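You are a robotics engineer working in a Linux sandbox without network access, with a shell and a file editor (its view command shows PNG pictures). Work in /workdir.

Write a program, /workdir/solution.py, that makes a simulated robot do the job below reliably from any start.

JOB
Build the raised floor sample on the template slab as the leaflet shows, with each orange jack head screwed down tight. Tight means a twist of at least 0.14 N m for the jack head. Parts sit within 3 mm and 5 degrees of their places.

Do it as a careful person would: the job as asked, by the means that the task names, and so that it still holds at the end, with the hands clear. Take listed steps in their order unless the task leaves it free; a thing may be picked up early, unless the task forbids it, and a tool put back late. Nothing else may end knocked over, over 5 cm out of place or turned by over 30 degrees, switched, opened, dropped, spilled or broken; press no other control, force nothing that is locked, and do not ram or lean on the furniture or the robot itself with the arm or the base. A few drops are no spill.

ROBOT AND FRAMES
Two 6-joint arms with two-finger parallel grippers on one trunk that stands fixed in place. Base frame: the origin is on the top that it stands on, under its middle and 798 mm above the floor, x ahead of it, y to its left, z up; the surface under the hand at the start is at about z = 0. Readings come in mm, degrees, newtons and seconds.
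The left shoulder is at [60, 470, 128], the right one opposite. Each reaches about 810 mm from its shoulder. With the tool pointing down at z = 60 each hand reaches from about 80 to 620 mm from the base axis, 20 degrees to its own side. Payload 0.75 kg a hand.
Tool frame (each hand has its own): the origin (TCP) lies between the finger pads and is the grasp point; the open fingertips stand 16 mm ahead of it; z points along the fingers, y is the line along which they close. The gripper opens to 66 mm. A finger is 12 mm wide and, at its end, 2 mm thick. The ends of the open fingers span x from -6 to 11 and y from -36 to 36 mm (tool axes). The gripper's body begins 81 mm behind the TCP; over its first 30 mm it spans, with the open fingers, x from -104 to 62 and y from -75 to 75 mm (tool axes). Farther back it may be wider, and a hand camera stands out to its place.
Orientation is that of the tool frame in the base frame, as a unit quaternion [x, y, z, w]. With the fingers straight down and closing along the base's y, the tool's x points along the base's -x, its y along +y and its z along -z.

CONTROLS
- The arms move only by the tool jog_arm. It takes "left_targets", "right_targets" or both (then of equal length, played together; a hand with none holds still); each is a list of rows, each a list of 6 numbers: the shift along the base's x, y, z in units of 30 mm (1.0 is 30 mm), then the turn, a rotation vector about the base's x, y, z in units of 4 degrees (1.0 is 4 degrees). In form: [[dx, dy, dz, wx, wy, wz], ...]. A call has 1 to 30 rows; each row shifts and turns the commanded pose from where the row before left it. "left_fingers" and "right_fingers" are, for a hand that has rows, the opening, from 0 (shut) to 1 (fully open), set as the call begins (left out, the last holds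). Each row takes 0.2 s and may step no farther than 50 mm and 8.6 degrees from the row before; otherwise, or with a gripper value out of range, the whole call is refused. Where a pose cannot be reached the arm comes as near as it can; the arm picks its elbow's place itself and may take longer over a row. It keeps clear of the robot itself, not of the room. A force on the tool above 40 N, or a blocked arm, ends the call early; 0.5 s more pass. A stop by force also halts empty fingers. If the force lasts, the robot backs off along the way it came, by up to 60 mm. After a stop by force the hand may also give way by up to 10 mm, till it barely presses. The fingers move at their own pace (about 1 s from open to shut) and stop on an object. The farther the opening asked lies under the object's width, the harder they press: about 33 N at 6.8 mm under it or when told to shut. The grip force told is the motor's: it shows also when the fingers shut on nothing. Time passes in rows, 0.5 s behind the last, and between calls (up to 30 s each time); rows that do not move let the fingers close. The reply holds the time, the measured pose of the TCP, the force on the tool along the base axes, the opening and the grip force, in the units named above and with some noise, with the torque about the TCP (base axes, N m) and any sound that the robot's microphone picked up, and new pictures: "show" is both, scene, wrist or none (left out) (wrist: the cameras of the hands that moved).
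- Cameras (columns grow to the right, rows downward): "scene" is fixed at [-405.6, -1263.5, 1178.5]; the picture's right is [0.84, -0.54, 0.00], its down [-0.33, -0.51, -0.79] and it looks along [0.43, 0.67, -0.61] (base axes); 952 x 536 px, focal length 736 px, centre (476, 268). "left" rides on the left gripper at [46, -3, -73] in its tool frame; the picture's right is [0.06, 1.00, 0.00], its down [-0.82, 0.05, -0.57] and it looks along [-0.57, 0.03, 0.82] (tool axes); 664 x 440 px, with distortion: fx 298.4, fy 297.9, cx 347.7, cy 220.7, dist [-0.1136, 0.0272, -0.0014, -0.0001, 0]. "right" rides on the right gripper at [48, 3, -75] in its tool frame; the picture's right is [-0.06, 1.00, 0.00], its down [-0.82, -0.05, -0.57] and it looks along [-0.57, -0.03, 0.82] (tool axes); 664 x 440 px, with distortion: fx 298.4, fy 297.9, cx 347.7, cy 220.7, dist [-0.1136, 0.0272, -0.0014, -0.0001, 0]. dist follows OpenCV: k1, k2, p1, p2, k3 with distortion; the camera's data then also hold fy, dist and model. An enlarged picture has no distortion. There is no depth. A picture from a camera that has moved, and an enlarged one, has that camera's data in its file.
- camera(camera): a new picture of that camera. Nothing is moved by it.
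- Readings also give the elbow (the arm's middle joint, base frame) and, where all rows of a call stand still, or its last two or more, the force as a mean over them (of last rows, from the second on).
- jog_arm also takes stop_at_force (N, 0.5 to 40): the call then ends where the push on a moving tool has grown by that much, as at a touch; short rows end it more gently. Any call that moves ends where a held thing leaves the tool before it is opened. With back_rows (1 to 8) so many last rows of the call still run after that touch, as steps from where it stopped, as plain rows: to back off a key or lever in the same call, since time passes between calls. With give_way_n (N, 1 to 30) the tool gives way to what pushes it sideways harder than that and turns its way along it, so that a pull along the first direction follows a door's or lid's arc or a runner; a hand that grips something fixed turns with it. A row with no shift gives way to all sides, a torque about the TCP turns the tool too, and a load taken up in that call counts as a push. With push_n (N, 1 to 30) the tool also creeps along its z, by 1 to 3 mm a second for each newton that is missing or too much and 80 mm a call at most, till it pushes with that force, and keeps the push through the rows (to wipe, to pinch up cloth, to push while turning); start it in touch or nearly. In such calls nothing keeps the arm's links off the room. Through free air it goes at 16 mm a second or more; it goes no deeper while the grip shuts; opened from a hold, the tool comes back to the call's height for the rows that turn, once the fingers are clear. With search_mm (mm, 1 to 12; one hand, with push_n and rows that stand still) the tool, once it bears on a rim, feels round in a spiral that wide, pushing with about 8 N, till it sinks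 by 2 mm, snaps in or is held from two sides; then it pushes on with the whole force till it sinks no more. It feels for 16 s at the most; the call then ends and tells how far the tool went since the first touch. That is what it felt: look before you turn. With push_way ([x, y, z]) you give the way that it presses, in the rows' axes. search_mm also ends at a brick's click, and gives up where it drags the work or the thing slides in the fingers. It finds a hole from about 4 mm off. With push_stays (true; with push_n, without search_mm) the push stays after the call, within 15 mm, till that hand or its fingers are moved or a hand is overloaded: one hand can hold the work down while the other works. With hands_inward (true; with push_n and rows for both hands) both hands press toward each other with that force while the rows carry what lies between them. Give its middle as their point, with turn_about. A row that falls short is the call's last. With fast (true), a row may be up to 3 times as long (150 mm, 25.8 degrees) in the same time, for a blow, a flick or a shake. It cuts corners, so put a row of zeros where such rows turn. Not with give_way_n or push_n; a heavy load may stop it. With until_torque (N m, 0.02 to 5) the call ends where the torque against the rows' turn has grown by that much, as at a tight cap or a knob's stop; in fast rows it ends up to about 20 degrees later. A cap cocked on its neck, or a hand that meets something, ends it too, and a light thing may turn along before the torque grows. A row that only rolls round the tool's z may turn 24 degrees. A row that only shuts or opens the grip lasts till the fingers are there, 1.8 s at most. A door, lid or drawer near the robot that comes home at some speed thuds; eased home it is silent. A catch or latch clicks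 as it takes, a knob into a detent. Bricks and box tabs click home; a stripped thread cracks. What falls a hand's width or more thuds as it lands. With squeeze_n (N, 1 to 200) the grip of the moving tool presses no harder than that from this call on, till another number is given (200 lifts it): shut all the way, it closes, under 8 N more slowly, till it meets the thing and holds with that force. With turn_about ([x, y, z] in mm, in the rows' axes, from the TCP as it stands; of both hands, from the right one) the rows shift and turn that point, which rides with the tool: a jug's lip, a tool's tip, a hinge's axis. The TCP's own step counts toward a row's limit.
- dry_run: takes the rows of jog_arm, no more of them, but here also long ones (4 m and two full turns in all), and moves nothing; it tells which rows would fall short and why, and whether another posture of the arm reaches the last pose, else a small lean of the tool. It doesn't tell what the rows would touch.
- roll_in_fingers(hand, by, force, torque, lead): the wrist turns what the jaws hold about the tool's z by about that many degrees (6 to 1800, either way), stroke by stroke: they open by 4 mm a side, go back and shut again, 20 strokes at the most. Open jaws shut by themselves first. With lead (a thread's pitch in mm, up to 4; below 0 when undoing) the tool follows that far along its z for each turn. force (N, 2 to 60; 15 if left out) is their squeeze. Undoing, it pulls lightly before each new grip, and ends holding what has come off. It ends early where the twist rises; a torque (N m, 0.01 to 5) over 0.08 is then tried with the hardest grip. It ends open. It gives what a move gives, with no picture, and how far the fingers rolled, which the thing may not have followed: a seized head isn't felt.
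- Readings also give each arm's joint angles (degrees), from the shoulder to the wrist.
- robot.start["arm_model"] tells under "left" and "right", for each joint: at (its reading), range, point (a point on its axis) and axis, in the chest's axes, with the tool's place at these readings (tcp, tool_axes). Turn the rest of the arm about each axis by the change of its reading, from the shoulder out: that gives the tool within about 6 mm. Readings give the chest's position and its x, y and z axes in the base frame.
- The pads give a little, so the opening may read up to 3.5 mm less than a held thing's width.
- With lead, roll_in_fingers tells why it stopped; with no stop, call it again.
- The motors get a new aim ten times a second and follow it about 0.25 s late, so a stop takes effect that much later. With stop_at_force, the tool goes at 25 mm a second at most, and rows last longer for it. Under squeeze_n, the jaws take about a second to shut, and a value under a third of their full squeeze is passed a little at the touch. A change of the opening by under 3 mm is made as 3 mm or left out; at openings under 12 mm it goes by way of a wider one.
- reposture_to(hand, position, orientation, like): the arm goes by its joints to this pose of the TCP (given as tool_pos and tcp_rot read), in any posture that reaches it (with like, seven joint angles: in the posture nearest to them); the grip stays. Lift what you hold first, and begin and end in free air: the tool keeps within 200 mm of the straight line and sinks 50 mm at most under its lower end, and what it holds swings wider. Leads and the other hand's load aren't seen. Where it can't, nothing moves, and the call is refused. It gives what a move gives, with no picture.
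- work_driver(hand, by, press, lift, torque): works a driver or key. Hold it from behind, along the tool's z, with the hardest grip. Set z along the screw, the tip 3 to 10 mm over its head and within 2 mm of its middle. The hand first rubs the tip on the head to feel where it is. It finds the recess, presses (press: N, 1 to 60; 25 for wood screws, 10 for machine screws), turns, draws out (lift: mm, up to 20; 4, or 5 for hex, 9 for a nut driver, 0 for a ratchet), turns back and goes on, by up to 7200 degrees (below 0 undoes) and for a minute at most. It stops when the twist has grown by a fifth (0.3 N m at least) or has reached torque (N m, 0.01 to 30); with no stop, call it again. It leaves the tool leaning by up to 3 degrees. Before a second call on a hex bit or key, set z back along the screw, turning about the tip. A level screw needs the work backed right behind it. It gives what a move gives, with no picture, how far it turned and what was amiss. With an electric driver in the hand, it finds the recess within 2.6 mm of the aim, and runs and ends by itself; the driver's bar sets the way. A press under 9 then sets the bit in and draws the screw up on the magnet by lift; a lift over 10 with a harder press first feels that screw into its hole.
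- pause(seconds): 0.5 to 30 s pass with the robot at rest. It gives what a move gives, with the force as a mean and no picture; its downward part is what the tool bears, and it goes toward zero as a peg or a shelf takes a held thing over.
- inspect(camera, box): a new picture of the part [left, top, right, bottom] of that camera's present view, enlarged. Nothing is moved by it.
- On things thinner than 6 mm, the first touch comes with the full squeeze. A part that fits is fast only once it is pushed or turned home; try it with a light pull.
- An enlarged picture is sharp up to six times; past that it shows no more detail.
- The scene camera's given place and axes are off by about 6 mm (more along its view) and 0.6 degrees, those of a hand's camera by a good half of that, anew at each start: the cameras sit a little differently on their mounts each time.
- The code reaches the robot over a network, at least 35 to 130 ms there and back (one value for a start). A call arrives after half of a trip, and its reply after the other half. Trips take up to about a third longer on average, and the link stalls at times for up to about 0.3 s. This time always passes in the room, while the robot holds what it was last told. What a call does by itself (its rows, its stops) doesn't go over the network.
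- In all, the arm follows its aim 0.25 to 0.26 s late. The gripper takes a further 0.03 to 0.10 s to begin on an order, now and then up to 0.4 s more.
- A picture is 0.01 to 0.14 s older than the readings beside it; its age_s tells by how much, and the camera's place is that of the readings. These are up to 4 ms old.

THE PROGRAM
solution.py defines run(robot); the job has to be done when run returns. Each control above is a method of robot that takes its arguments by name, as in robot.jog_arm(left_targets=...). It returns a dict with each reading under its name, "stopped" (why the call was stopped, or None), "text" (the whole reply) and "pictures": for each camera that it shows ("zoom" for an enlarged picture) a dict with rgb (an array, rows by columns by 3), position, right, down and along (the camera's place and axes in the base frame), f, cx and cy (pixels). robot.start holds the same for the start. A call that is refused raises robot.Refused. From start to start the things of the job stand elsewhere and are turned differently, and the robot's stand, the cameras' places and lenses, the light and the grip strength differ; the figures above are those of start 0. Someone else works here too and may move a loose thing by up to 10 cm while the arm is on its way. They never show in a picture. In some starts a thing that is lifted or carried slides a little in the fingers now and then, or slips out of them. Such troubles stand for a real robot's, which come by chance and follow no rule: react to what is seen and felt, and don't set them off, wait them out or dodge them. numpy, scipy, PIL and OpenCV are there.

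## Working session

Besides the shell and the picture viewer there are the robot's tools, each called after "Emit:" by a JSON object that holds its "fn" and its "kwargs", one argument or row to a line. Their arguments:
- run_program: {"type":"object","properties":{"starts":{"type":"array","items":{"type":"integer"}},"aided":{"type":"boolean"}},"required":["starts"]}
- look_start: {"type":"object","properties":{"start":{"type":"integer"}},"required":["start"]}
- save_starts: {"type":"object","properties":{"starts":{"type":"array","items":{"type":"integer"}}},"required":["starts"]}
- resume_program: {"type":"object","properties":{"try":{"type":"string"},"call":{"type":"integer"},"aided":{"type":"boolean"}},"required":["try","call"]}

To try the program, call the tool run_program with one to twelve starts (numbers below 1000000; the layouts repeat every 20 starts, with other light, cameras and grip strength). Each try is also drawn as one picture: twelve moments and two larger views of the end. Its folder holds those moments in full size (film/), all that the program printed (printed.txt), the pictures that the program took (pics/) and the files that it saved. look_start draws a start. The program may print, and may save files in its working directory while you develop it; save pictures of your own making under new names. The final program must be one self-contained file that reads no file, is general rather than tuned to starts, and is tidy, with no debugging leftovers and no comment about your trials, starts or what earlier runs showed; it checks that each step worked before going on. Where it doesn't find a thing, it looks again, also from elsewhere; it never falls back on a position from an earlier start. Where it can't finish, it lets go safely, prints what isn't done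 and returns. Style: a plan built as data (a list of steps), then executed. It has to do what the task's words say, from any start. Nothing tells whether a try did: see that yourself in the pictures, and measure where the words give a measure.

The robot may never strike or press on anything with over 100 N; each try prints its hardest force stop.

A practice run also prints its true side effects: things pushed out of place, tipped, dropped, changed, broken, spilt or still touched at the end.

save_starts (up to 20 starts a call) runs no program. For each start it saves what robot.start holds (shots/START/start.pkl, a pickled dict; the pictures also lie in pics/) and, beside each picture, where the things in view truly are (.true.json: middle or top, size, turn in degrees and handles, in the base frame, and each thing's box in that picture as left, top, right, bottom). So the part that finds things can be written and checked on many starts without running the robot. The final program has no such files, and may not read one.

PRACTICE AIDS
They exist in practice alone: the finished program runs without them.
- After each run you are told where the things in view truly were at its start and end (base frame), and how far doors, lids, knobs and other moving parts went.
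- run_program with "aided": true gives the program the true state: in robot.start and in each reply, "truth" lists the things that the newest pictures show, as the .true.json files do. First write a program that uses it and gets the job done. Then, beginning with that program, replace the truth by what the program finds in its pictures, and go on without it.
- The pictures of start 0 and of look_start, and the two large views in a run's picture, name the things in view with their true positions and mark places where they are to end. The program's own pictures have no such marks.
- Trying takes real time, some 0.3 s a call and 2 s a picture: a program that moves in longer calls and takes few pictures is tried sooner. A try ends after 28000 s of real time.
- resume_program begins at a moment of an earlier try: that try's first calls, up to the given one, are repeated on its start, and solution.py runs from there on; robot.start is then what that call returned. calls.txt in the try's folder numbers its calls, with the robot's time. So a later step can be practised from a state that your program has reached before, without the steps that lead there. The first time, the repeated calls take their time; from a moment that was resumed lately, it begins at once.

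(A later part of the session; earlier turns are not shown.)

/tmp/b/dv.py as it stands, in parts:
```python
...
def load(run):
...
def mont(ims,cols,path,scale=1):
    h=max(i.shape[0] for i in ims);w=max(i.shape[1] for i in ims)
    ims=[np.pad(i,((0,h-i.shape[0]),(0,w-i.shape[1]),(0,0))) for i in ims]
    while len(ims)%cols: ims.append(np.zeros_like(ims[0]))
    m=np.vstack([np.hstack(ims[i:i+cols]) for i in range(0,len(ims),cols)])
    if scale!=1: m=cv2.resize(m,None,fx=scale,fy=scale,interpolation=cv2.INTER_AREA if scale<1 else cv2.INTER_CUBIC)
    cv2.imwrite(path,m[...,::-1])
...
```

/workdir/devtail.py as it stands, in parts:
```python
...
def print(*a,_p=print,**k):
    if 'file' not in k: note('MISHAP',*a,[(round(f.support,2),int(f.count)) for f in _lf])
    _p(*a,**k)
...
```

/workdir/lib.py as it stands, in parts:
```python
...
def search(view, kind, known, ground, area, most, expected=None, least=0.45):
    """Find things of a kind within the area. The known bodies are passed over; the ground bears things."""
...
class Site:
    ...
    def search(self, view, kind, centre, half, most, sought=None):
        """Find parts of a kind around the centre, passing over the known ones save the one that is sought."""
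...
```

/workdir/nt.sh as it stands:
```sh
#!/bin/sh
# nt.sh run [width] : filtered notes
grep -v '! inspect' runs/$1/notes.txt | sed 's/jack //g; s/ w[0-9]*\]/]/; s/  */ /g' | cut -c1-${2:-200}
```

View /workdir/v_a.png

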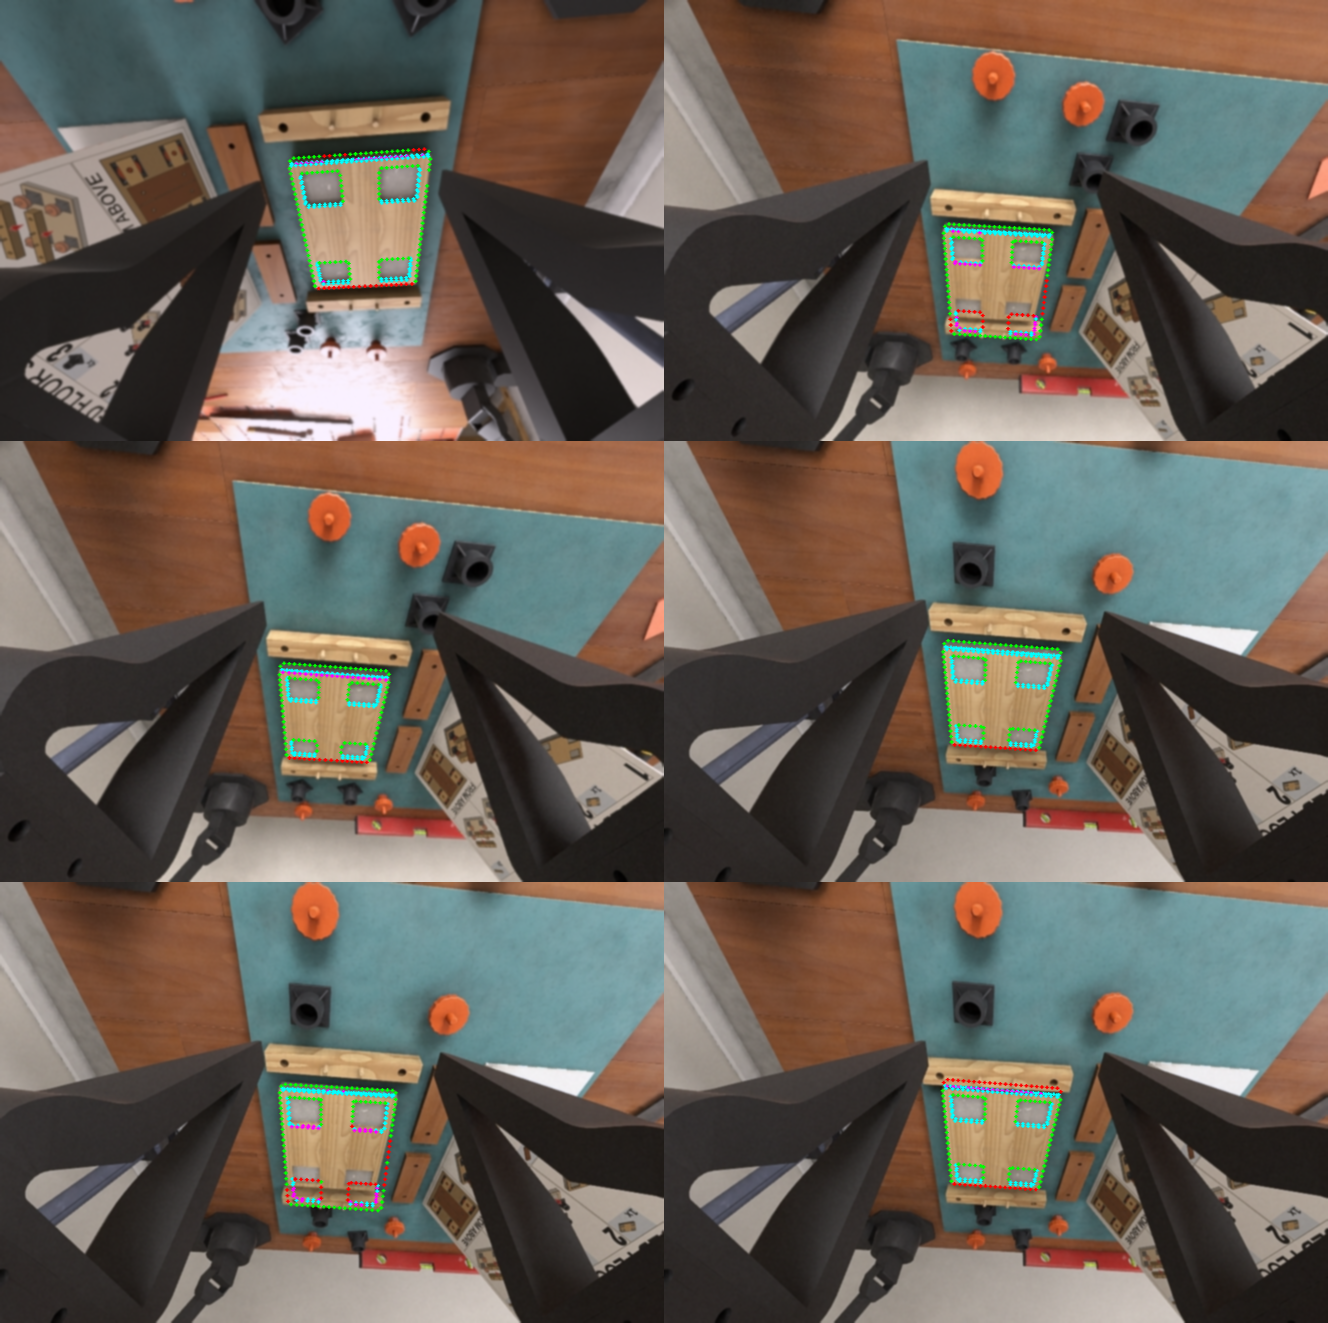

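```bash
cd /workdir; ./nt.sh 017_start77 190 | grep -v 'refit' | awk '/STEP 15/{p=1} p' | head -70
```

```text
[906 t1238] STEP 15 set floorboard at (0, 28.5)
[906 t1238] way 2.26 right [ 541. -261.3 8.5 0.1 79.4] lean 0.14 0.0 yaw -101 0 grip [ 4. 0. 23.] leeway 27.94 37.99
[908 t1245] search floorboard 0.77(0.86) [ 540. -261. 16.] t0 | 0.77(0.86) [ 540. -261. 16.] t0
[912 t1250] down [-2.4 0. -3.1 -0.3 0.5 0. ] F -0.1
[915 t1253] held True [-0.5 0.2 -0.2 0.1 -0.2 -0. ] w 54.4
[915 t1253] took 54.4 23.9
[917 t1257] held True [ 0.1 -0.1 -0.5 -0.3 -0.5 0.1] w 54.4
[917 t1257] locate [(0.74, 155)] slab [ 352.5 -125.2 35. 0. 0.3] corr [-0.5 0.2 -0. -0.1 -0.2 0. ]
[936 t1273] lower -0.39 -0.4,0.6,23.3,0.2:1 -0.1,0.4,21.2,0.3:1 -0.1,-0.1,16.2,0.1:0 0.6,-0.1,15.3,0.1:1 0.5,0.0,14.8,-0.1:2 0.6,-0.1,12.7,-0.1:1 0.6,0.2,12.2,-0.2:0 0.5,0.2,9.6,-0.1:1 0.5,0
[941 t1278] locate [(0.76, 210)] slab [ 352.4 -124.9 35. 0. 0.4] corr [-0.4 0.1 0.5 -0. -0.3 0. ]
[941 t1278] measured True floorboard [ 1.7 28.4 78.1 1.1 -0.3]
[941 t1278] STEP 16 set floorboard at (0, -28.5)
[941 t1278] way inf right [539.2 -13.6 8.2 0.4 90.5] lean 37.97 38.0 yaw 91 -180 grip [10.5 0. 18. ] leeway -21.43 43.92
[941 t1278] shifting inf right
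[941 t1278] refind
[943 t1280] search floorboard 0.85(0.82) [539. -12. 15.] t0 | 0.85(0.82) [539. -12. 15.] t0
[943 t1280] MISHAP no hand can take the floorboard [(0.82, 63), (0.82, 63)]
[945 t1284] way inf right [539.2 -12.2 7.9 0.3 90.5] lean 38.07 38.0 yaw 90 -180 grip [10.5 0. 18. ] leeway -21.43 43.92
[945 t1284] shifting 9.61 left
[948 t1290] search floorboard 0.74(0.76) [537. -13. 16.] t0 | 0.74(0.76) [537. -13. 16.] t0
[952 t1294] down [ 1.2 0.5 0.4 -0. -0.4 -0.1] F 1.9
[955 t1298] held True [-1.1 0.2 -0.1 0.1 -0.3 -0.1] w 54.4
[955 t1298] took 54.4 23.7
[955 t1298] set_down
[955 t1298] setting_down 4.54 (array([531.8, 36.8, 12.2, 2.1, 90.5]), 30.0)
[974 t1314] lower 2.01 0.5,-0.2,17.7,0.1:0 -0.7,-0.6,16.5,0.1:-1 -0.5,-0.7,16.3,0.0:0 -1.3,-0.0,12.6,-0.2:-0 -1.7,0.1,8.1,0.2:-0 -1.5,-0.2,8.5,0.2:-0 -1.4,-0.6,7.0,-0.1:-1 0.4,-1.1,7.1,-0.3:
[977 t1318] way 26.95 right [532.4 36. 8.3 2. 90.5] lean 39.99 38.0 yaw 91 0 grip [-34.2 0. 22.9] leeway 8.31 46.4
[980 t1325] search floorboard 0.62(0.75) [532. 36. 16.] t0 | 0.61(0.75) [532. 36. 16.] t1
[985 t1330] down [-0.3 0.3 -0.2 0.2 -0.2 -0.2] F 1.3
[988 t1334] held True [ 1.2 -0.1 -0.4 1. 0.9 -0.3] w 54.4
[988 t1334] took 54.4 23.5
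[990 t1339] held True [-0.3 -0. 0.5 -0.2 -0.4 -0.1] w 54.4
[990 t1339] locate [(0.77, 110)] slab [ 351.9 -124.7 35. 0. 0.3] corr [-0.4 0.6 0.1 -0.2 -0.2 0. ]
[1005 t1352] lower 7.96 -0.3,0.3,39.2,0.8:0 0.2,0.4,36.0,0.2:2 0.1,0.5,29.4,0.1:1 -0.5,-1.5,26.0,-0.1:1 -0.1,-0.9,24.0,-0.0:1 0.3,0.4,21.8,0.0:0 0.4,0.8,20.6,-0.1:1 0.2,0.4,18.7,0.2:1 0.0,0.
[1006 t1352] held True [ 0. -0.1 -0.1 -0.3 0. -0.1] w 54.4
[1011 t1357] locate [(0.75, 207)] slab [ 351.6 -124.6 35. 0. 0.1] corr [-0.8 -0.3 0.6 0.2 -0.5 -0. ]
[1011 t1357] measured True floorboard [ 0.2 -29.4 78.6 0.3 0.3]
[1011 t1357] STEP 17 check floorboard at (0, 28.5)
[1013 t1359] locate [(0.73, 167)] slab [ 352.7 -125.3 35. 0. 0.3] corr [ 0.1 -0.4 0.1 0.3 0.1 0. ]
[1013 t1359] measured False floorboard [ 0.7 29.2 78.1 1.1 -0.5]
[1015 t1360] locate [(0.74, 106)] slab [ 352.8 -124.9 35. 0. 0.3] corr [ 0.2 -0.2 0.8 0.1 0.1 0. ]
[1015 t1360] measured False floorboard [ 0.6 28.9 78.1 1.1 -0.5]
[1017 t1362] locate [(0.76, 97)] slab [ 352.9 -124.6 35. 0. 0.4] corr [ 0.1 0.2 0.4 -0.1 0.1 -0. ]
[1017 t1362] measured False floorboard [ 0.6 28.7 78.1 1.1 -0.6]
[1019 t1363] locate [(0.75, 76)] slab [ 352.7 -124.5 35. 0. 0.4] corr [ 0.2 0.3 0.2 -0.1 0.1 -0. ]
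[1019 t1363] measured False floorboard [ 0.7 28.8 78.1 1.1 -0.6]
[1019 t1363] way inf right [353.3 -96.1 113.1 1.1 -0.2] lean 37.07 38.0 yaw 0 -180 grip [10.5 0. 18. ] leeway 2.75 48.82
[1019 t1363] shifting inf right
[1019 t1363] refind
[1021 t1366] search floorboard 0.63(0.75) [353. -96. 121.] t1
[1021 t1366] MISHAP no hand can take the floorboard [(0.75, 87), (0.14, 7)]
[1023 t1369] way inf right [353.4 -95.8 113.2 1.8 0.2] lean 37.64 38.0 yaw -1 -180 grip [10.5 0. 18. ] leeway -1.08 48.82
[1023 t1369] shifting inf right
[1023 t1369] refind
[1025 t1370] search floorboard 0.62(0.75) [353. -96. 121.] t1
[1025 t1370] MISHAP no hand can take the floorboard [(0.75, 89), (0.12, 6)]
[1027 t1373] way inf right [353.2 -96. 113.3 1.8 0.4] lean 37.89 38.0 yaw -1 -180 grip [10.5 0. 18. ] leeway -1.58 48.82
[1027 t1373] shifting inf right
[1027 t1373] refind
[1029 t1374] search floorboard 0.62(0.75) [353. -96. 121.] t1
[1029 t1374] MISHAP no hand can take the floorboard [(0.75, 90), (0.12, 6)]
[1031 t1377] way inf right [353.4 -96.1 113.3 1.8 0.4] lean 37.86 38.0 yaw -1 -180 grip [10.5 0. 18. ] leeway -1.58 48.82
[1031 t1377] shifting inf right
[1031 t1377] refind
[1033 t1378] search floorboard 0.63(0.77) [354. -96. 121.] t2
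[1033 t1378] MISHAP no hand can take the floorboard [(0.77, 91), (0.11, 5)]
[1035 t1382] way inf right [353.6 -96.5 113.8 2.1 0.4] lean 38.18 38.0 yaw -1 -180 grip [10.5 0. 18. ] leeway -2.43 48.82
[1035 t1382] shifting inf right
[1035 t1382] refind
[1037 t1383] search floorboard 0.63(0.75) [353. -96. 121.] t2
```

```bash
cd /workdir; for r in runs/017_*; do echo $r; ./nt.sh ${r#runs/} 150 | grep -E 'MISHAP' | grep -v "camera didn't" | head -8; done
```

```text
runs/017_start61
[574 t987] MISHAP the left arm stopped: out of reach [(0.75, 74), (0.74, 73)]
runs/017_start62
runs/017_start64
runs/017_start65
runs/017_start66
runs/017_start68
runs/017_start69
[664 t1082] MISHAP no hand can take the batten [(0.81, 109), (0.81, 109)]
[672 t1093] MISHAP the fingers met something [(0.86, 118), (0.86, 117)]
[680 t1107] MISHAP the fingers met something [(0.86, 129), (0.58, 112)]
[688 t1120] MISHAP the fingers met something [(0.86, 117), (0.86, 117)]
[696 t1134] MISHAP the fingers met something [(0.85, 129), (0.58, 114)]
runs/017_start70
[719 t1134] MISHAP the left arm stopped: stopped in row 5 (left hand): the held thing left the tool; the commanded pose is now the measured one [(0.83
runs/017_start72
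[328 t657] MISHAP Not done: gauge slab; set foot at (60, 95); set foot at (-60, 95); set foot at (60, -95); set foot at (-60, -95); set head at (60, -
runs/017_start74
[740 t1093] MISHAP the right arm stopped: stopped in row 5 (right hand): the held thing left the tool; the commanded pose is now the measured one [(0.
runs/017_start77
[113 t199] MISHAP the foot doesn't go into its seat [(0.75, 236)]
[625 t904] MISHAP the head doesn't go into its seat [(0.75, 146)]
[712 t981] MISHAP the head doesn't go into its seat [(0.72, 230)]
[943 t1280] MISHAP no hand can take the floorboard [(0.82, 63), (0.82, 63)]
[1021 t1366] MISHAP no hand can take the floorboard [(0.75, 87), (0.14, 7)]
[1025 t1370] MISHAP no hand can take the floorboard [(0.75, 89), (0.12, 6)]
[1029 t1374] MISHAP no hand can take the floorboard [(0.75, 90), (0.12, 6)]
[1033 t1378] MISHAP no hand can take the floorboard [(0.77, 91), (0.11, 5)]
runs/017_start78
[472 t747] MISHAP the left arm stopped: out of reach [(0.77, 77), (0.77, 77)]
[613 t966] MISHAP the left arm stopped: out of reach [(0.75, 76), (0.75, 75)]
[628 t985] MISHAP the left arm stopped: out of reach [(0.77, 70), (0.77, 74)]
```

```bash
cd /workdir; ./nt.sh 017_start77 330 | grep -v 'search' | awk '/STEP 1 /{p=1} /STEP 2 /{p=0} p' | cut -c1-330 | head -50
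```

```text
[34 t70] STEP 1 set foot at (60, 95)
[51 t131] has 12 k head [ 298. -394.] t0 | k head [343. 180.] t0 | k head [ 344. -527.] t0 | k head [514. 267.] t0 | k foot [305. 358.] t0 | rboard [539. -14.] t0 | k foot [ 506. -517.] t1 | k foot [ 439. -418.] t1 | batten [358. 71.] t1 | k foot [539. 362.] t0 | rboard [ 541. -261.] t0 | batten [ 359. -320.] t0
[51 t131] way 6.0 left [538.8 361.8 -1.2 0.5 10.2] lean 15.0 15.0 yaw 100 -90 grip [ 0. 0. 26.] leeway 29.91 12.58
[58 t147] down [ 0.1 -0.5 0.6 0.1 -0. -0.1] F 1.4
[60 t150] took 39.2 24.0
[62 t157] refit foot 0.54 [-0.2 -3. -1.3 -1.7 0.3 -0.9]
[62 t157] refit foot 0.53 [-0. 0.8 -1.7 7.2 0.1 -0.3]
[62 t157] refit foot 0.54 [-0.1 -3.2 -1.3 -1.8 0.2 -0.5]
[62 t157] refit foot 0.53 [ -0.1 -7.2 -1.7 -10.7 0.2 -0.6]
[62 t157] refit foot 0.54 [0.1 2.7 6. 7.1 0.1 0.1]
[62 t157] refit foot 0.54 [ 0.1 -1.3 6.3 -1.8 0.1 -0.2]
[62 t157] refit foot 0.54 [ 0.1 -5.3 6. -10.8 0.1 -0.3]
[62 t157] held True [ 3. -0.2 -1.2 -0.3 -1.7 -0.9] w 39.2
[62 t157] locate [(0.74, 183)] slab [ 352.9 -124.8 35. 0. 0.4] corr [-0.2 -0.1 0.1 0.1 -0.3 -0. ]
[71 t164] lower 3.68 -3.9,3.7,34.5,-0.5:-2 -0.4,1.3,27.7,-0.3:1 0.9,0.1,20.9,0.0:1 0.8,0.1,15.3,0.1:1 0.1,1.1,5.9,0.2:0 -0.7,0.6,4.0,0.0:-1 -0.6,0.4,3.9,0.1:4 -0.5,0.3,4.0,0.1:4 -0.3,-0.4,3.7,0.0:6
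[74 t167] refit foot 0.54 [ 0.2 -0.2 -0.3 1.2 -0. 1.4]
[74 t167] refit foot 0.54 [ 0. 4.1 -1. 10.2 0.5 1.2]
[74 t167] refit foot 0.54 [ 0.1 -0.2 -0.3 1.2 0.2 1.3]
[74 t167] refit foot 0.54 [ 0.2 -4.5 -0.3 -7.8 -0.1 1.3]
[74 t167] refit foot 0.54 [ 0. 5.8 6.8 10.2 0.5 1.2]
[74 t167] refit foot 0.54 [0.2 1.6 7.5 1.2 0.2 1.3]
[74 t167] refit foot 0.54 [ 0.3 -2.7 7.5 -7.8 -0.3 1.4]
[74 t167] held True [ 0.2 0.2 -0.3 -0. 1.2 1.4] w 39.1
[74 t167] locate [(0.74, 214)] slab [ 352.9 -125.2 35. 0. 0.4] corr [-0.2 -0.1 0.4 0.1 -0.3 -0. ]
[85 t176] lower 4.56 -2.8,3.6,21.3,-0.1:0 -2.3,2.4,12.2,-0.3:-1 -0.5,0.1,12.9,-0.3:-0 -0.8,0.1,10.4,-0.4:-2 0.1,-0.1,7.7,-0.1:-0 0.3,0.0,7.1,-0.1:0 0.4,0.0,5.5,0.1:-1 0.4,0.0,4.3,0.1:-0 0.5,0.2,4.5,0.2:2 0.5,0.2,4.5,0.3:2 0.6,-0.1,4.6,0.2:4
[88 t178] refit foot 0.54 [-0.2 0. 0. 0.1 0.2 0.1]
[88 t178] refit foot 0.54 [-0.2 4.3 -0.8 9.1 0.3 -0. ]
[88 t178] refit foot 0.54 [-0.2 -0. -0. 0.1 0.2 0. ]
[88 t178] refit foot 0.54 [-0.1 -4.4 0.1 -8.9 0.2 0.1]
[88 t178] refit foot 0.54 [-0.1 6.3 6.9 9.1 0.2 -0. ]
[88 t178] refit foot 0.54 [-0.1 2. 7.7 0.1 0.2 0. ]
[88 t178] refit foot 0.54 [-0.7 -2.5 7.7 -8.9 1. -0.1]
[88 t178] held True [-0. -0.2 0. -0.2 0.1 0.1] w 39.1
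[88 t178] locate [(0.72, 193)] slab [ 352.8 -125. 35. 0. 0.3] corr [-0.2 -0.2 0.3 0.2 -0.3 -0. ]
[97 t185] lower 3.71 -0.4,2.1,38.7,-0.3:-1 -2.3,1.9,26.1,-0.1:0 -1.0,0.3,23.4,-0.2:0 -0.6,0.4,14.3,-0.1:-1 -0.4,1.2,10.9,-0.1:1 -0.0,1.1,10.9,-0.2:-0 0.8,-0.4,9.4,-0.1:-0 0.6,0.1,5.7,-0.1:1 0.6,0.3,3.7,-0.0:5
[100 t188] refit foot 0.54 [ 0. 0.1 -0.1 0.6 0.1 -0.1]
[100 t188] refit foot 0.54 [ 0.1 4.4 -0.8 9.6 0. -0.2]
[100 t188] refit foot 0.54 [ 0. 0.1 -0.1 0.6 0.1 -0.1]
[100 t188] refit foot 0.54 [ 0.1 -4.3 0. -8.4 0.1 0. ]
[100 t188] refit foot 0.54 [ 0.1 6.3 6.9 9.6 0.2 -0.2]
[100 t188] refit foot 0.54 [ 0.1 1.9 7.7 0.6 0.1 -0.1]
[100 t188] refit foot 0.54 [ 0.2 -2.4 7.8 -8.4 0. -0. ]
[100 t188] held True [-0.1 0. -0.1 -0.1 0.6 -0.1] w 39.1
[100 t188] locate [(0.75, 236)] slab [ 352.8 -124.8 35. 0. 0.4] corr [-0.2 -0.1 0.2 0.2 -0.3 -0. ]
[112 t197] lower 4.28 -3.9,2.5,25.8,-0.4:0 -1.0,1.6,17.6,-0.3:0 -0.8,0.9,11.3,-0.3:-1 0.3,0.5,7.4,0.1:-0 0.2,0.7,5.5,-0.0:-1 0.3,1.1,4.4,0.2:-1 0.5,1.1,4.1,0.0:-1 0.4,0.5,4.5,0.1:-0 0.4,0.3,4.3,0.1:3 0.3,0.2,4.4,-0.0:4 0.7,-0.4,4.3,0.1:1 0.8,-0.9,4.3,0.0:6
[113 t199] MISHAP the foot doesn't go into its seat [(0.75, 236)]
[113 t199] set_down
[113 t199] setting_down 2.41 (array([440.8, 155.8, 9. , 0. , -44.5]), 15.345842386870828)
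[125 t210] lower 5.26 -2.0,2.4,39.3,-0.5:1 0.6,1.4,32.0,0.0:1 -0.6,-0.2,25.8,0.1:2 -1.1,-0.7,20.6,-0.5:2 -0.8,-0.3,16.5,-0.2:0 -0.6,-0.4,15.7,-0.2:2 0.2,0.2,13.1,0.3:1 0.3,0.3,11.2,0.3:1 -0.2,-0.2,8.3,0.1:1 -0.3,0.1,6.8,-0.2:1 -0.3,-0.0,5.3,-0.6:6
[128 t214] way 7.36 left [440.6 155.7 8.3 0.2 -45.1] lean 14.94 15.0 yaw 45 90 grip [ 0. 0. 26.] leeway 32.96 12.64
```

```bash
cd /workdir; for r in runs/017_*; do echo $r $(grep -E 'cal right|locate' $r/notes.txt | sed 's/.*slab //; s/ corr.*//' | sed -n '1p;$p' | tr -s ' ' | tr '\n' ' '); done; ./nt.sh 017_start77 330 | grep -E 'STEP|locate' | sed 's/\[(.*)\]//; s/corr.*//' | awk '{printf "%s\n",$0}' | head -75 | cut -c1-70 | paste - - -
```

```text
runs/017_start61 [341.6 -19.7 35. 0. 1.3] [339.8 -19.7 35. 0. 1.1]
runs/017_start62 [351.3 -34.8 35. 0. -0.7] [350.6 -34.3 35. 0. -1.2]
runs/017_start64 [338. -26.1 35. 0. 0.4] [337.3 -25.9 35. 0. 0.3]
runs/017_start65 [363.9 -46.9 35. 0. -2.6] [362.4 -45. 35. 0. -2.4]
runs/017_start66 [347.6 -32.8 35. 0. -0.2] [346. -31.9 35. 0. -0.3]
runs/017_start68 [342.8 -32.6 35. 0. -0.5] [342. -31. 35. 0. -0.7]
runs/017_start69 [344.6 -30.4 35. 0. -0.1] [343.6 -30.2 35. 0. -0.3]
runs/017_start70 [355.3 -45.3 35. 0. -2.3] [353.7 -43.8 35. 0. -2.6]
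runs/017_start72
runs/017_start74 [364.1 -36. 35. 0. -0.8] [363.5 -35.5 35. 0. -1. ]
runs/017_start77 [ 353.2 -125. 35. 0. 0.5] [ 352.7 -124.5 35. 0. 0.4]
runs/017_start78 [361.3 -36.7 35. 0. -1.4] [360.1 -36.5 35. 0. -1.5]
[0 t0] STEP 0 gauge slab	[34 t70] STEP 1 set foot at (60, 95)	[62 t157] locate  slab [ 352.9 -124.8 35. 0. 0.4] 
[74 t167] locate  slab [ 352.9 -125.2 35. 0. 0.4] 	[88 t178] locate  slab [ 352.8 -125. 35. 0. 0.3] 	[100 t188] locate  slab [ 352.8 -124.8 35. 0. 0.4] 
[138 t227] locate  slab [ 353.2 -124.9 35. 0. 0.4] 	[154 t240] locate  slab [ 353.1 -124.9 35. 0. 0.4] 	[154 t240] STEP 2 set foot at (-60, 95)
[164 t258] locate  slab [ 352.6 -124.7 35. 0. 0.3] 	[182 t272] locate  slab [ 352.6 -124.7 35. 0. 0.4] 	[182 t272] STEP 3 set foot at (60, -95)
[193 t289] locate  slab [ 353.1 -125.4 35. 0. 0.6] 	[212 t304] locate  slab [ 353.3 -125.2 35. 0. 0.6] 	[212 t304] STEP 4 set foot at (-60, -95)
[222 t317] locate  slab [ 353.3 -125.6 35. 0. 0.3] 	[240 t332] locate  slab [ 353.3 -125.3 35. 0. 0.5] 	[240 t332] STEP 5 set head at (60, -95)
[250 t346] locate  slab [ 353.1 -125.2 35. 0. 0.6] 	[268 t360] locate  slab [ 353.6 -124.9 35. 0. 0.5] 	[268 t360] STEP 6 screw head at (60, -95)
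[270 t362] locate  slab [ 352.9 -125.6 35. 0. 0.6] 	[340 t496] locate  slab [ 353. -125.8 35. 0. 0.5] 	[340 t496] STEP 7 set head at (-60, -95)
[354 t514] locate  slab [ 353.1 -125.6 35. 0. 0.4] 	[373 t529] locate  slab [ 353.1 -125.2 35. 0. 0.5] 	[373 t529] STEP 8 screw head at (-60, -95)
[375 t530] locate  slab [ 353.1 -125.1 35. 0. 0.5] 	[444 t663] locate  slab [ 352.7 -125.9 35. 0. 0.5] 	[444 t663] STEP 9 set head at (60, 95)
[455 t678] locate  slab [ 352.3 -125.4 35. 0. 0.4] 	[473 t692] locate  slab [ 352.2 -125.1 35. 0. 0.4] 	[473 t692] STEP 10 screw head at (60, 95)
[476 t699] locate  slab [ 353.4 -125.2 35. 0. 0.5] 	[545 t831] locate  slab [ 353.3 -125.2 35. 0. 0.5] 	[545 t831] STEP 11 set head at (-60, 95)
[556 t849] locate  slab [ 352.4 -126. 35. 0. 0.5] 	[574 t863] locate  slab [ 352.4 -125.7 35. 0. 0.5] 	[593 t878] locate  slab [ 352.3 -126.1 35. 0. 0.5] 
[608 t890] locate  slab [ 352.4 -126.2 35. 0. 0.5] 	[651 t931] locate  slab [ 352.1 -125.8 35. 0. 0.5] 	[671 t947] locate  slab [ 352.1 -125.7 35. 0. 0.5] 
[685 t958] locate  slab [ 352.3 -126.1 35. 0. 0.6] 	[700 t970] locate  slab [ 352.2 -125.7 35. 0. 0.5] 	[738 t1008] locate  slab [ 352.5 -126.3 35. 0. 0.7] 
[755 t1022] locate  slab [ 351.9 -125.6 35. 0. 0.5] 	[755 t1022] STEP 12 screw head at (-60, 95)	[757 t1024] locate  slab [ 352.2 -125.6 35. 0. 0.6] 
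[827 t1157] locate  slab [ 351.7 -124.6 35. 0. 0.4] 	[827 t1157] STEP 13 set batten at (60, 0)	[839 t1175] locate  slab [ 352.7 -125.3 35. 0. 0.3] 
[868 t1199] locate  slab [ 352.6 -125.4 35. 0. 0.4] 	[868 t1199] STEP 14 set batten at (-60, 0)	[879 t1216] locate  slab [ 352.5 -125.7 35. 0. 0.3] 
[906 t1238] locate  slab [ 351.9 -125.6 35. 0. 0.4] 	[906 t1238] STEP 15 set floorboard at (0, 28.5)	[917 t1257] locate  slab [ 352.5 -125.2 35. 0. 0.3] 
[941 t1278] locate  slab [ 352.4 -124.9 35. 0. 0.4] 	[941 t1278] STEP 16 set floorboard at (0, -28.5)	[990 t1339] locate  slab [ 351.9 -124.7 35. 0. 0.3] 
[1011 t1357] locate  slab [ 351.6 -124.6 35. 0. 0.1] 	[1011 t1357] STEP 17 check floorboard at (0, 28.5)	[1013 t1359] locate  slab [ 352.7 -125.3 35. 0. 0.3] 
[1015 t1360] locate  slab [ 352.8 -124.9 35. 0. 0.3] 	[1017 t1362] locate  slab [ 352.9 -124.6 35. 0. 0.4] 	[1019 t1363] locate  slab [ 352.7 -124.5 35. 0. 0.4] 
```

```bash
cd /workdir; ./nt.sh 017_start77 300 | grep -v 'search' | awk '/STEP 11 /{p=1} /STEP 12 /{p=0} p' | grep -v locate | sed -E 's/(lower [-0-9.]+) .*(( [^ ]+){3})$/\1 ...\2/' | head -60; cat > t51.py <<'E'
import dv,sys,cv2,numpy as np
run=sys.argv[1];calls=[int(c) for c in sys.argv[2].split(',')]
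L,P=dv.load('runs/'+run)
ims=[]
for c in calls:
    for p in P:
        if p['n']==c:
            im=p['rgb']
            if len(sys.argv)>3:
                x0,y0,x1,y1=map(int,sys.argv[3].split(','));im=cv2.resize(im[y0:y1,x0:x1],None,fx=2,fy=2,interpolation=cv2.INTER_CUBIC)
            im=(255*(im/255.)**.7).astype(np.uint8);cv2.putText(im,str(c),(5,20),0,.7,(255,255,0),2);ims.append(im)
dv.mont(ims,3 if len(ims)>4 else 2,'v_a.png',1 if len(ims)<=4 else .8)
E
python3 t51.py 017_start77 62,138,556,574,651,738 200,60,500,290
```

```text
[545 t831] STEP 11 set head at (-60, 95)
[545 t831] way 0.57 left [514.1 267.1 9.2 0.4 0. ] lean 7.93 7.5 yaw -30 -59 grip [ 0. 0. 27.] leeway 39.29 28.31
[552 t842] down [ 0.5 -0.2 -0.5 -0.1 0.3 0.3] F 1.5
[554 t845] took 51.1 24.1
[556 t849] refit head 0.66 [-0.6 0.9 0.3 2.3 1. -0. ]
[556 t849] held True [-1.1 -0.1 0.3 0.3 2.5 0. ] w 51.1
[571 t861] lower 7.57 ... -0.5,-0.1,9.7,0.0:-1 -0.5,-0.2,8.7,0.0:2 -0.4,-0.
[574 t863] refit head 0.68 [-0. 0.1 0. 0.1 0.1 -0. ]
[574 t863] held True [-0.1 -0. 0. -0.1 0.2 -0. ] w 51.1
[590 t876] lower 6.03 ... -0.1,0.2,6.3,0.0:2 -0.1,-0.2,6.1,-0.1:4 -0.3,-0.6,6.0
[593 t878] refit head 0.7 [-0.1 -0.1 -0. -0.1 0.1 -0. ]
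[593 t878] held True [ 0. -0.1 -0. -0.1 -0. -0. ] w 51.1
[605 t888] lower 6.06 ... -0.8,-0.0,6.9,-0.2:2 -0.3,-0.0,6.2,-0.1:2 -0.3,-0.1,6.1,-0.1:5
[608 t890] refit head 0.71 [-0.1 0.1 0.1 0.1 0. 0. ]
[608 t890] held True [-0.1 -0.1 0.1 0. 0.1 0. ] w 51.1
[624 t903] lower 6.47 ... -1.0,-0.7,9.5,-0.1:-1 -1.0,-0.1,6.4,-0.0:-1 -0.5,-1.4
[625 t904] MISHAP the head doesn't go into its seat [(0.75, 146)]
[625 t904] set_down
[625 t904] setting_down 1.9 (array([290.9, 154.5, 8. , 0. , -44.5]), 10.287606746336309)
[637 t916] lower 8.81 ... 0.7,0.5,9.4,-0.1:4 1.3,0.0,9.1,-0.0:8 1.6,-0.5,8.8,-0.0:12
[640 t920] way 0.91 left [292.5 153.8 10.8 0.5 -44.5] lean 8.01 7.5 yaw -45 -90 grip [ 0. 0. 27.] leeway 33.16 27.22
[647 t925] down [-0.8 -1.1 -0.8 0.3 0. -0.1] F 1.4
[649 t929] took 50.9 23.8
[651 t931] refit head 0.66 [-0.2 1.2 0.3 2.7 0.1 0. ]
[651 t931] held True [-1.2 -0.2 0.2 -0. 2.7 0. ] w 50.9
[668 t945] lower 8.22 ... 0.7,-0.8,9.4,0.0:1 0.4,0.1,8.3,0.1:3 0.5,-0.2,8.2,
[671 t947] refit head 0.65 [ 0.1 1. -0.9 2.3 -0.3 0. ]
[671 t947] held True [-1. 0.1 -0.9 0.3 2.3 0. ] w 50.9
[682 t956] lower 6.91 ... -0.4,0.3,8.6,0.0:0 -0.4,0.3,8.5,0.0:-0 0.2,0.6,6.9,0.1:4
[685 t958] refit head 0.64 [-0. 0. 0. 0. -0.1 -0. ]
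[685 t958] held True [-0. -0. 0. 0.1 0. 0. ] w 50.9
[697 t968] lower 8.13 ... 0.4,-1.1,9.0,-0.1:1 0.4,-0.9,8.5,0.2:1 0.4,-1.1,8.1,0.2:9
[700 t970] refit head 0.63 [ 0.1 -0.1 -0.1 -0.1 -0.2 -0. ]
[700 t970] held True [ 0.1 0.1 -0.1 0.2 -0.1 0. ] w 50.9
[711 t979] lower 6.97 ... 0.1,0.1,9.2,0.2:1 0.5,-0.1,8.9,0.1:0 0.3,0.3,7.0,0.0:4
[712 t981] MISHAP the head doesn't go into its seat [(0.72, 230)]
[712 t981] set_down
[712 t981] setting_down 2.14 (array([320.9, 154.8, 8. , 0. , -44.5]), 12.228437469709405)
[724 t992] lower 9.26 ... 0.5,-0.3,9.9,-0.0:4 0.7,-0.6,9.7,-0.0:7 1.1,-0.8,9.3,-0.2:9
[727 t996] way 0.87 left [322.1 153.9 11.3 0.4 -44.7] lean 7.9 7.5 yaw -45 -30 grip [ 0. 0. 27.] leeway 34.74 26.04
[734 t1002] down [ 0.3 -0.2 -0.7 -0.1 -0.1 -0.2] F 1.3
[736 t1005] took 50.9 23.8
[738 t1008] refit head 0.71 [-1.5 0.7 0.6 1. 2.5 -0. ]
[738 t1008] held True [-1.6 -0.1 0.6 -0.4 2.7 -0. ] w 50.9
[751 t1019] lower 1.89 ... -0.5,0.4,6.1,0.1:2 -0.6,0.2,6.0,0.1:3 -0.6,-0.2,1.9,0.0:5
[755 t1022] refit head 0.76 [-0.5 -0.8 1. -0.3 0.9 -0. ]
[755 t1022] refit head 0.76 [-0.2 -0.8 -1. -0.6 0.8 -0. ]
[755 t1022] measured True head [-60.4 94.3 28. 1.4 -30. ]
```

View /workdir/v_a.png

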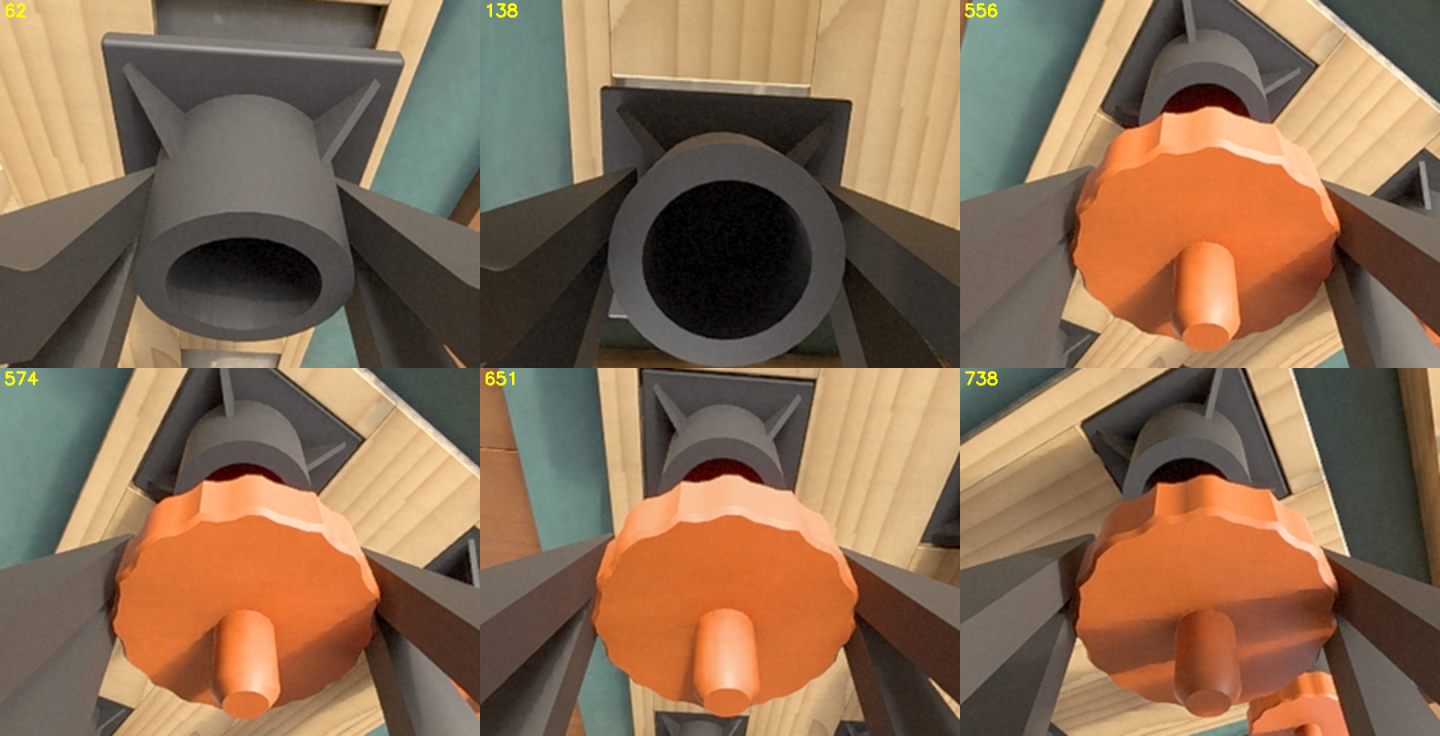

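```bash
cd /workdir; cat > t52.py <<'E'
import re,glob,sys,numpy as np
np.set_printoptions(suppress=True,precision=1,linewidth=220)
rows={}
for run in sorted(glob.glob('runs/%s_*'%sys.argv[1])):
    kind=None;cur=None
    for l in open(run+'/notes.txt'):
        m=re.search(r'STEP \d+ set (?:jack )?(\w+)',l)
        if m: kind=m.group(1)
        if 'STEP' in l and not m: kind=None
        if not kind: continue
        if ' way ' in l: arm=l.split('way')[1].split()[1];ln=l.split('lean')[1].split()[:2]
        if 'took' in l: cur=dict(run=run[-2:],arm=arm,lean=ln,held=None,low=[]);rows.setdefault(kind,[]).append(cur)
        if 'held' in l and 'MISHAP' not in l and '!' not in l and cur and cur['held'] is None: cur['held']=np.array(re.search(r'held \w+ \[(.*?)\]',l).group(1).split(),float)
        if 'set_down' in l: cur=None
        if ' lower ' in l and cur: cur['low'].append(round(float(l.split('lower')[1].split()[0]),1))
for k,v in rows.items():
    v=[c for c in v if c['held'] is not None and c['low']];H=np.array([c['held'] for c in v])
    print(k,len(v),'mean',H.mean(0),'sd',H.std(0),'first try',sum(len(c['low'])==1 for c in v))
    for c in v:
        if len(c['low'])>1 or k=='head' and len(sys.argv)>2: print('   ',c['run'],c['arm'],c['lean'],c['held'],c['low'])
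E
python3 t52.py 017 a
```

```text
foot 45 mean [ 0.1 -0.   0.1  0.4 -0.2  0. ] sd [0.6 0.2 2.2 0.3 0.6 1. ] first try 41
    62 right ['0.53', '0.0'] [-1.1 -0.1 -3.8  0.2  3.2 -0.4] [4.1, -0.6]
    66 left ['1.23', '0.0'] [ 0.  -0.   0.8  0.4 -0.4 -0.4] [4.6, 0.3]
    74 left ['0.83', '0.0'] [-0.6  0.   0.9  0.2  0.1  3.7] [5.1, -0.0]
    77 left ['15.0', '15.0'] [ 3.  -0.2 -1.2 -0.3 -1.7 -0.9] [3.7, 4.6, 3.7, 4.3]
head 46 mean [-0.8 -0.2 -0.7 -0.1  1.9  0. ] sd [1.1 0.3 1.4 0.7 1.5 0. ] first try 43
    61 right ['1.87', '0.0'] [-0.8 -0.7 -0.1 -1.1  2.1 -0. ] [0.8]
    61 right ['0.86', '0.0'] [ 0.2 -0.1 -1.6 -0.2  0.6 -0. ] [-1.0]
    61 left ['0.6', '0.0'] [-0.3 -0.3 -0.8 -0.2  2.3  0. ] [0.4]
    61 left ['1.36', '0.0'] [-1.  -1.1  0.3 -1.4  1.4 -0. ] [-0.0]
    62 right ['0.25', '0.0'] [-0.6 -0.4 -0.8  0.1  1.2 -0. ] [-0.3]
    62 right ['1.14', '0.0'] [-1.8 -0.2 -4.8 -0.1  4.3 -0. ] [0.7]
    62 left ['0.99', '0.0'] [-1.3 -0.  -0.5  0.4  3.8  0.1] [-0.1]
    62 left ['0.81', '0.0'] [ 1.  -0.2 -0.8  0.   1.1 -0. ] [1.1]
    64 right ['1.35', '0.0'] [-0.2 -0.2 -1.   0.   1.3 -0. ] [0.5]
    64 right ['0.27', '0.0'] [-1.2 -0.2 -0.5 -0.2  1.  -0. ] [-0.0]
    64 left ['0.17', '0.0'] [-1.3 -0.4 -0.3 -0.3  2.5  0.1] [0.3]
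    64 left ['0.61', '0.0'] [-1.5 -0.3  0.4 -0.1  2.5 -0. ] [0.3]
    65 right ['0.67', '0.0'] [-0.2  0.4 -0.8  1.7  1.2 -0. ] [-1.0]
    65 right ['1.81', '0.0'] [ 0.5  0.1 -1.3  0.5  0.1 -0. ] [-0.5]
    65 left ['0.37', '0.0'] [ 0.4 -0.1 -1.1  0.5  0.5  0. ] [-0.4]
    65 left ['0.24', '0.0'] [ 0.2  0.  -1.5 -0.1 -0.2  0. ] [-0.3]
    66 right ['1.63', '0.0'] [-0.6 -0.3 -0.3 -0.8  1.  -0. ] [0.2]
    66 right ['0.54', '0.0'] [-1.1  0.1 -0.9  0.3  2.  -0. ] [0.8]
    66 left ['0.92', '0.0'] [-1.   0.  -0.3 -0.5  3.1  0.1] [0.3]
    66 left ['0.86', '0.0'] [-2.   0.1  0.1  0.3  3.8 -0. ] [0.5]
    68 right ['0.71', '0.0'] [-2.1 -0.2 -1.9  0.5  5.4 -0.1] [-0.1]
    68 right ['0.28', '0.0'] [ 0.6 -0.4 -2.8 -0.3  0.4 -0. ] [-0.7]
    68 left ['0.55', '0.0'] [-0.2 -0.2 -1.   0.1  0.7  0. ] [0.4]
    68 left ['0.63', '0.0'] [-1.  -0.7 -0.5 -0.8  1.7 -0. ] [0.5]
    69 right ['0.57', '0.0'] [ 0.1 -0.1 -0.7  0.2  0.3 -0. ] [0.1]
    69 right ['1.65', '0.0'] [-1.2 -0.2 -0.5 -0.4  2.5 -0. ] [7.3, 0.1]
    69 left ['1.62', '0.0'] [-1.3 -0.1 -0.5  0.1  3.4  0.1] [0.8]
    69 left ['0.54', '0.0'] [-0.5  0.4 -0.7  1.4  0.6 -0. ] [-0.2]
    70 right ['0.89', '0.0'] [ 0.5 -0.1  0.3  0.   1.  -0. ] [-1.0]
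    70 right ['3.5', '0.0'] [-0.3 -0.3 -1.1 -0.4  0.9 -0. ] [-0.1]
    70 left ['0.74', '0.0'] [-0.2  0.1 -1.1 -0.3  1.2  0. ] [0.2]
    70 left ['1.53', '0.0'] [-6.3 -0.1  5.5 -0.2  7.1  0. ] [1.1]
    74 right ['0.76', '0.0'] [-1.5  0.  -5.2  0.1  3.6 -0.1] [-0.3]
    74 right ['3.58', '0.0'] [-1.5  0.  -1.1 -0.1  2.9 -0. ] [-0.5]
    74 left ['0.39', '0.0'] [-1.4  0.1 -0.7  0.5  2.9  0. ] [0.2]
    74 left ['0.79', '0.0'] [-0.1 -1.2 -0.3 -2.5  0.5  0. ] [-0.7]
    77 right ['0.43', '0.0'] [-0.1 -0.4 -1.3 -0.8  0.7 -0. ] [-0.3]
    77 right ['0.61', '0.0'] [-0.5 -0.4 -0.9 -1.   0.5 -0. ] [0.0]
    77 left ['15.23', '15.0'] [-0.5 -0.1 -0.1  0.4  1.1  0. ] [-0.4]
    77 left ['7.93', '7.5'] [-1.1 -0.1  0.3  0.3  2.5  0. ] [7.6, 6.0, 6.1, 6.5]
    77 left ['8.01', '7.5'] [-1.2 -0.2  0.2 -0.   2.7  0. ] [8.2, 6.9, 8.1, 7.0]
    77 left ['7.9', '7.5'] [-1.6 -0.1  0.6 -0.4  2.7 -0. ] [1.9]
    78 right ['1.82', '0.0'] [ 0.5 -0.2 -1.4  0.3  1.  -0. ] [-0.6]
    78 right ['0.63', '0.0'] [-0.3 -0.3 -1.7 -0.   0.8 -0. ] [0.1]
    78 left ['0.59', '0.0'] [-0.9 -0.3 -0.4 -0.5  1.8  0. ] [0.5]
    78 left ['1.94', '0.0'] [-1.  -0.3 -0.8 -0.1  2.1 -0. ] [0.4]
batten 22 mean [ 0.  -0.  -0.1  0.1  0.   0. ] sd [0.3 0.2 0.1 0.2 0.1 0. ] first try 21
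    70 right ['4.11', '5.0'] [-0.1  0.1 -0.1 -0.1 -0.   0.1] [15.5, 0.1]
floorboard 22 mean [ 0.  -0.1 -0.3 -0.2  0.1  0. ] sd [0.5 0.1 0.7 0.8 1.  0.1] first try 20
    70 right ['6.5', '6.33'] [ 0.6 -0.2 -0.6 -0.7 -0.4  0.1] [12.6, 7.7, 0.6]
    74 right ['6.41', '6.33'] [ 0.4 -0.2 -0.3 -1.   0.  -0.1] [7.4, 12.5, 13.8]
```

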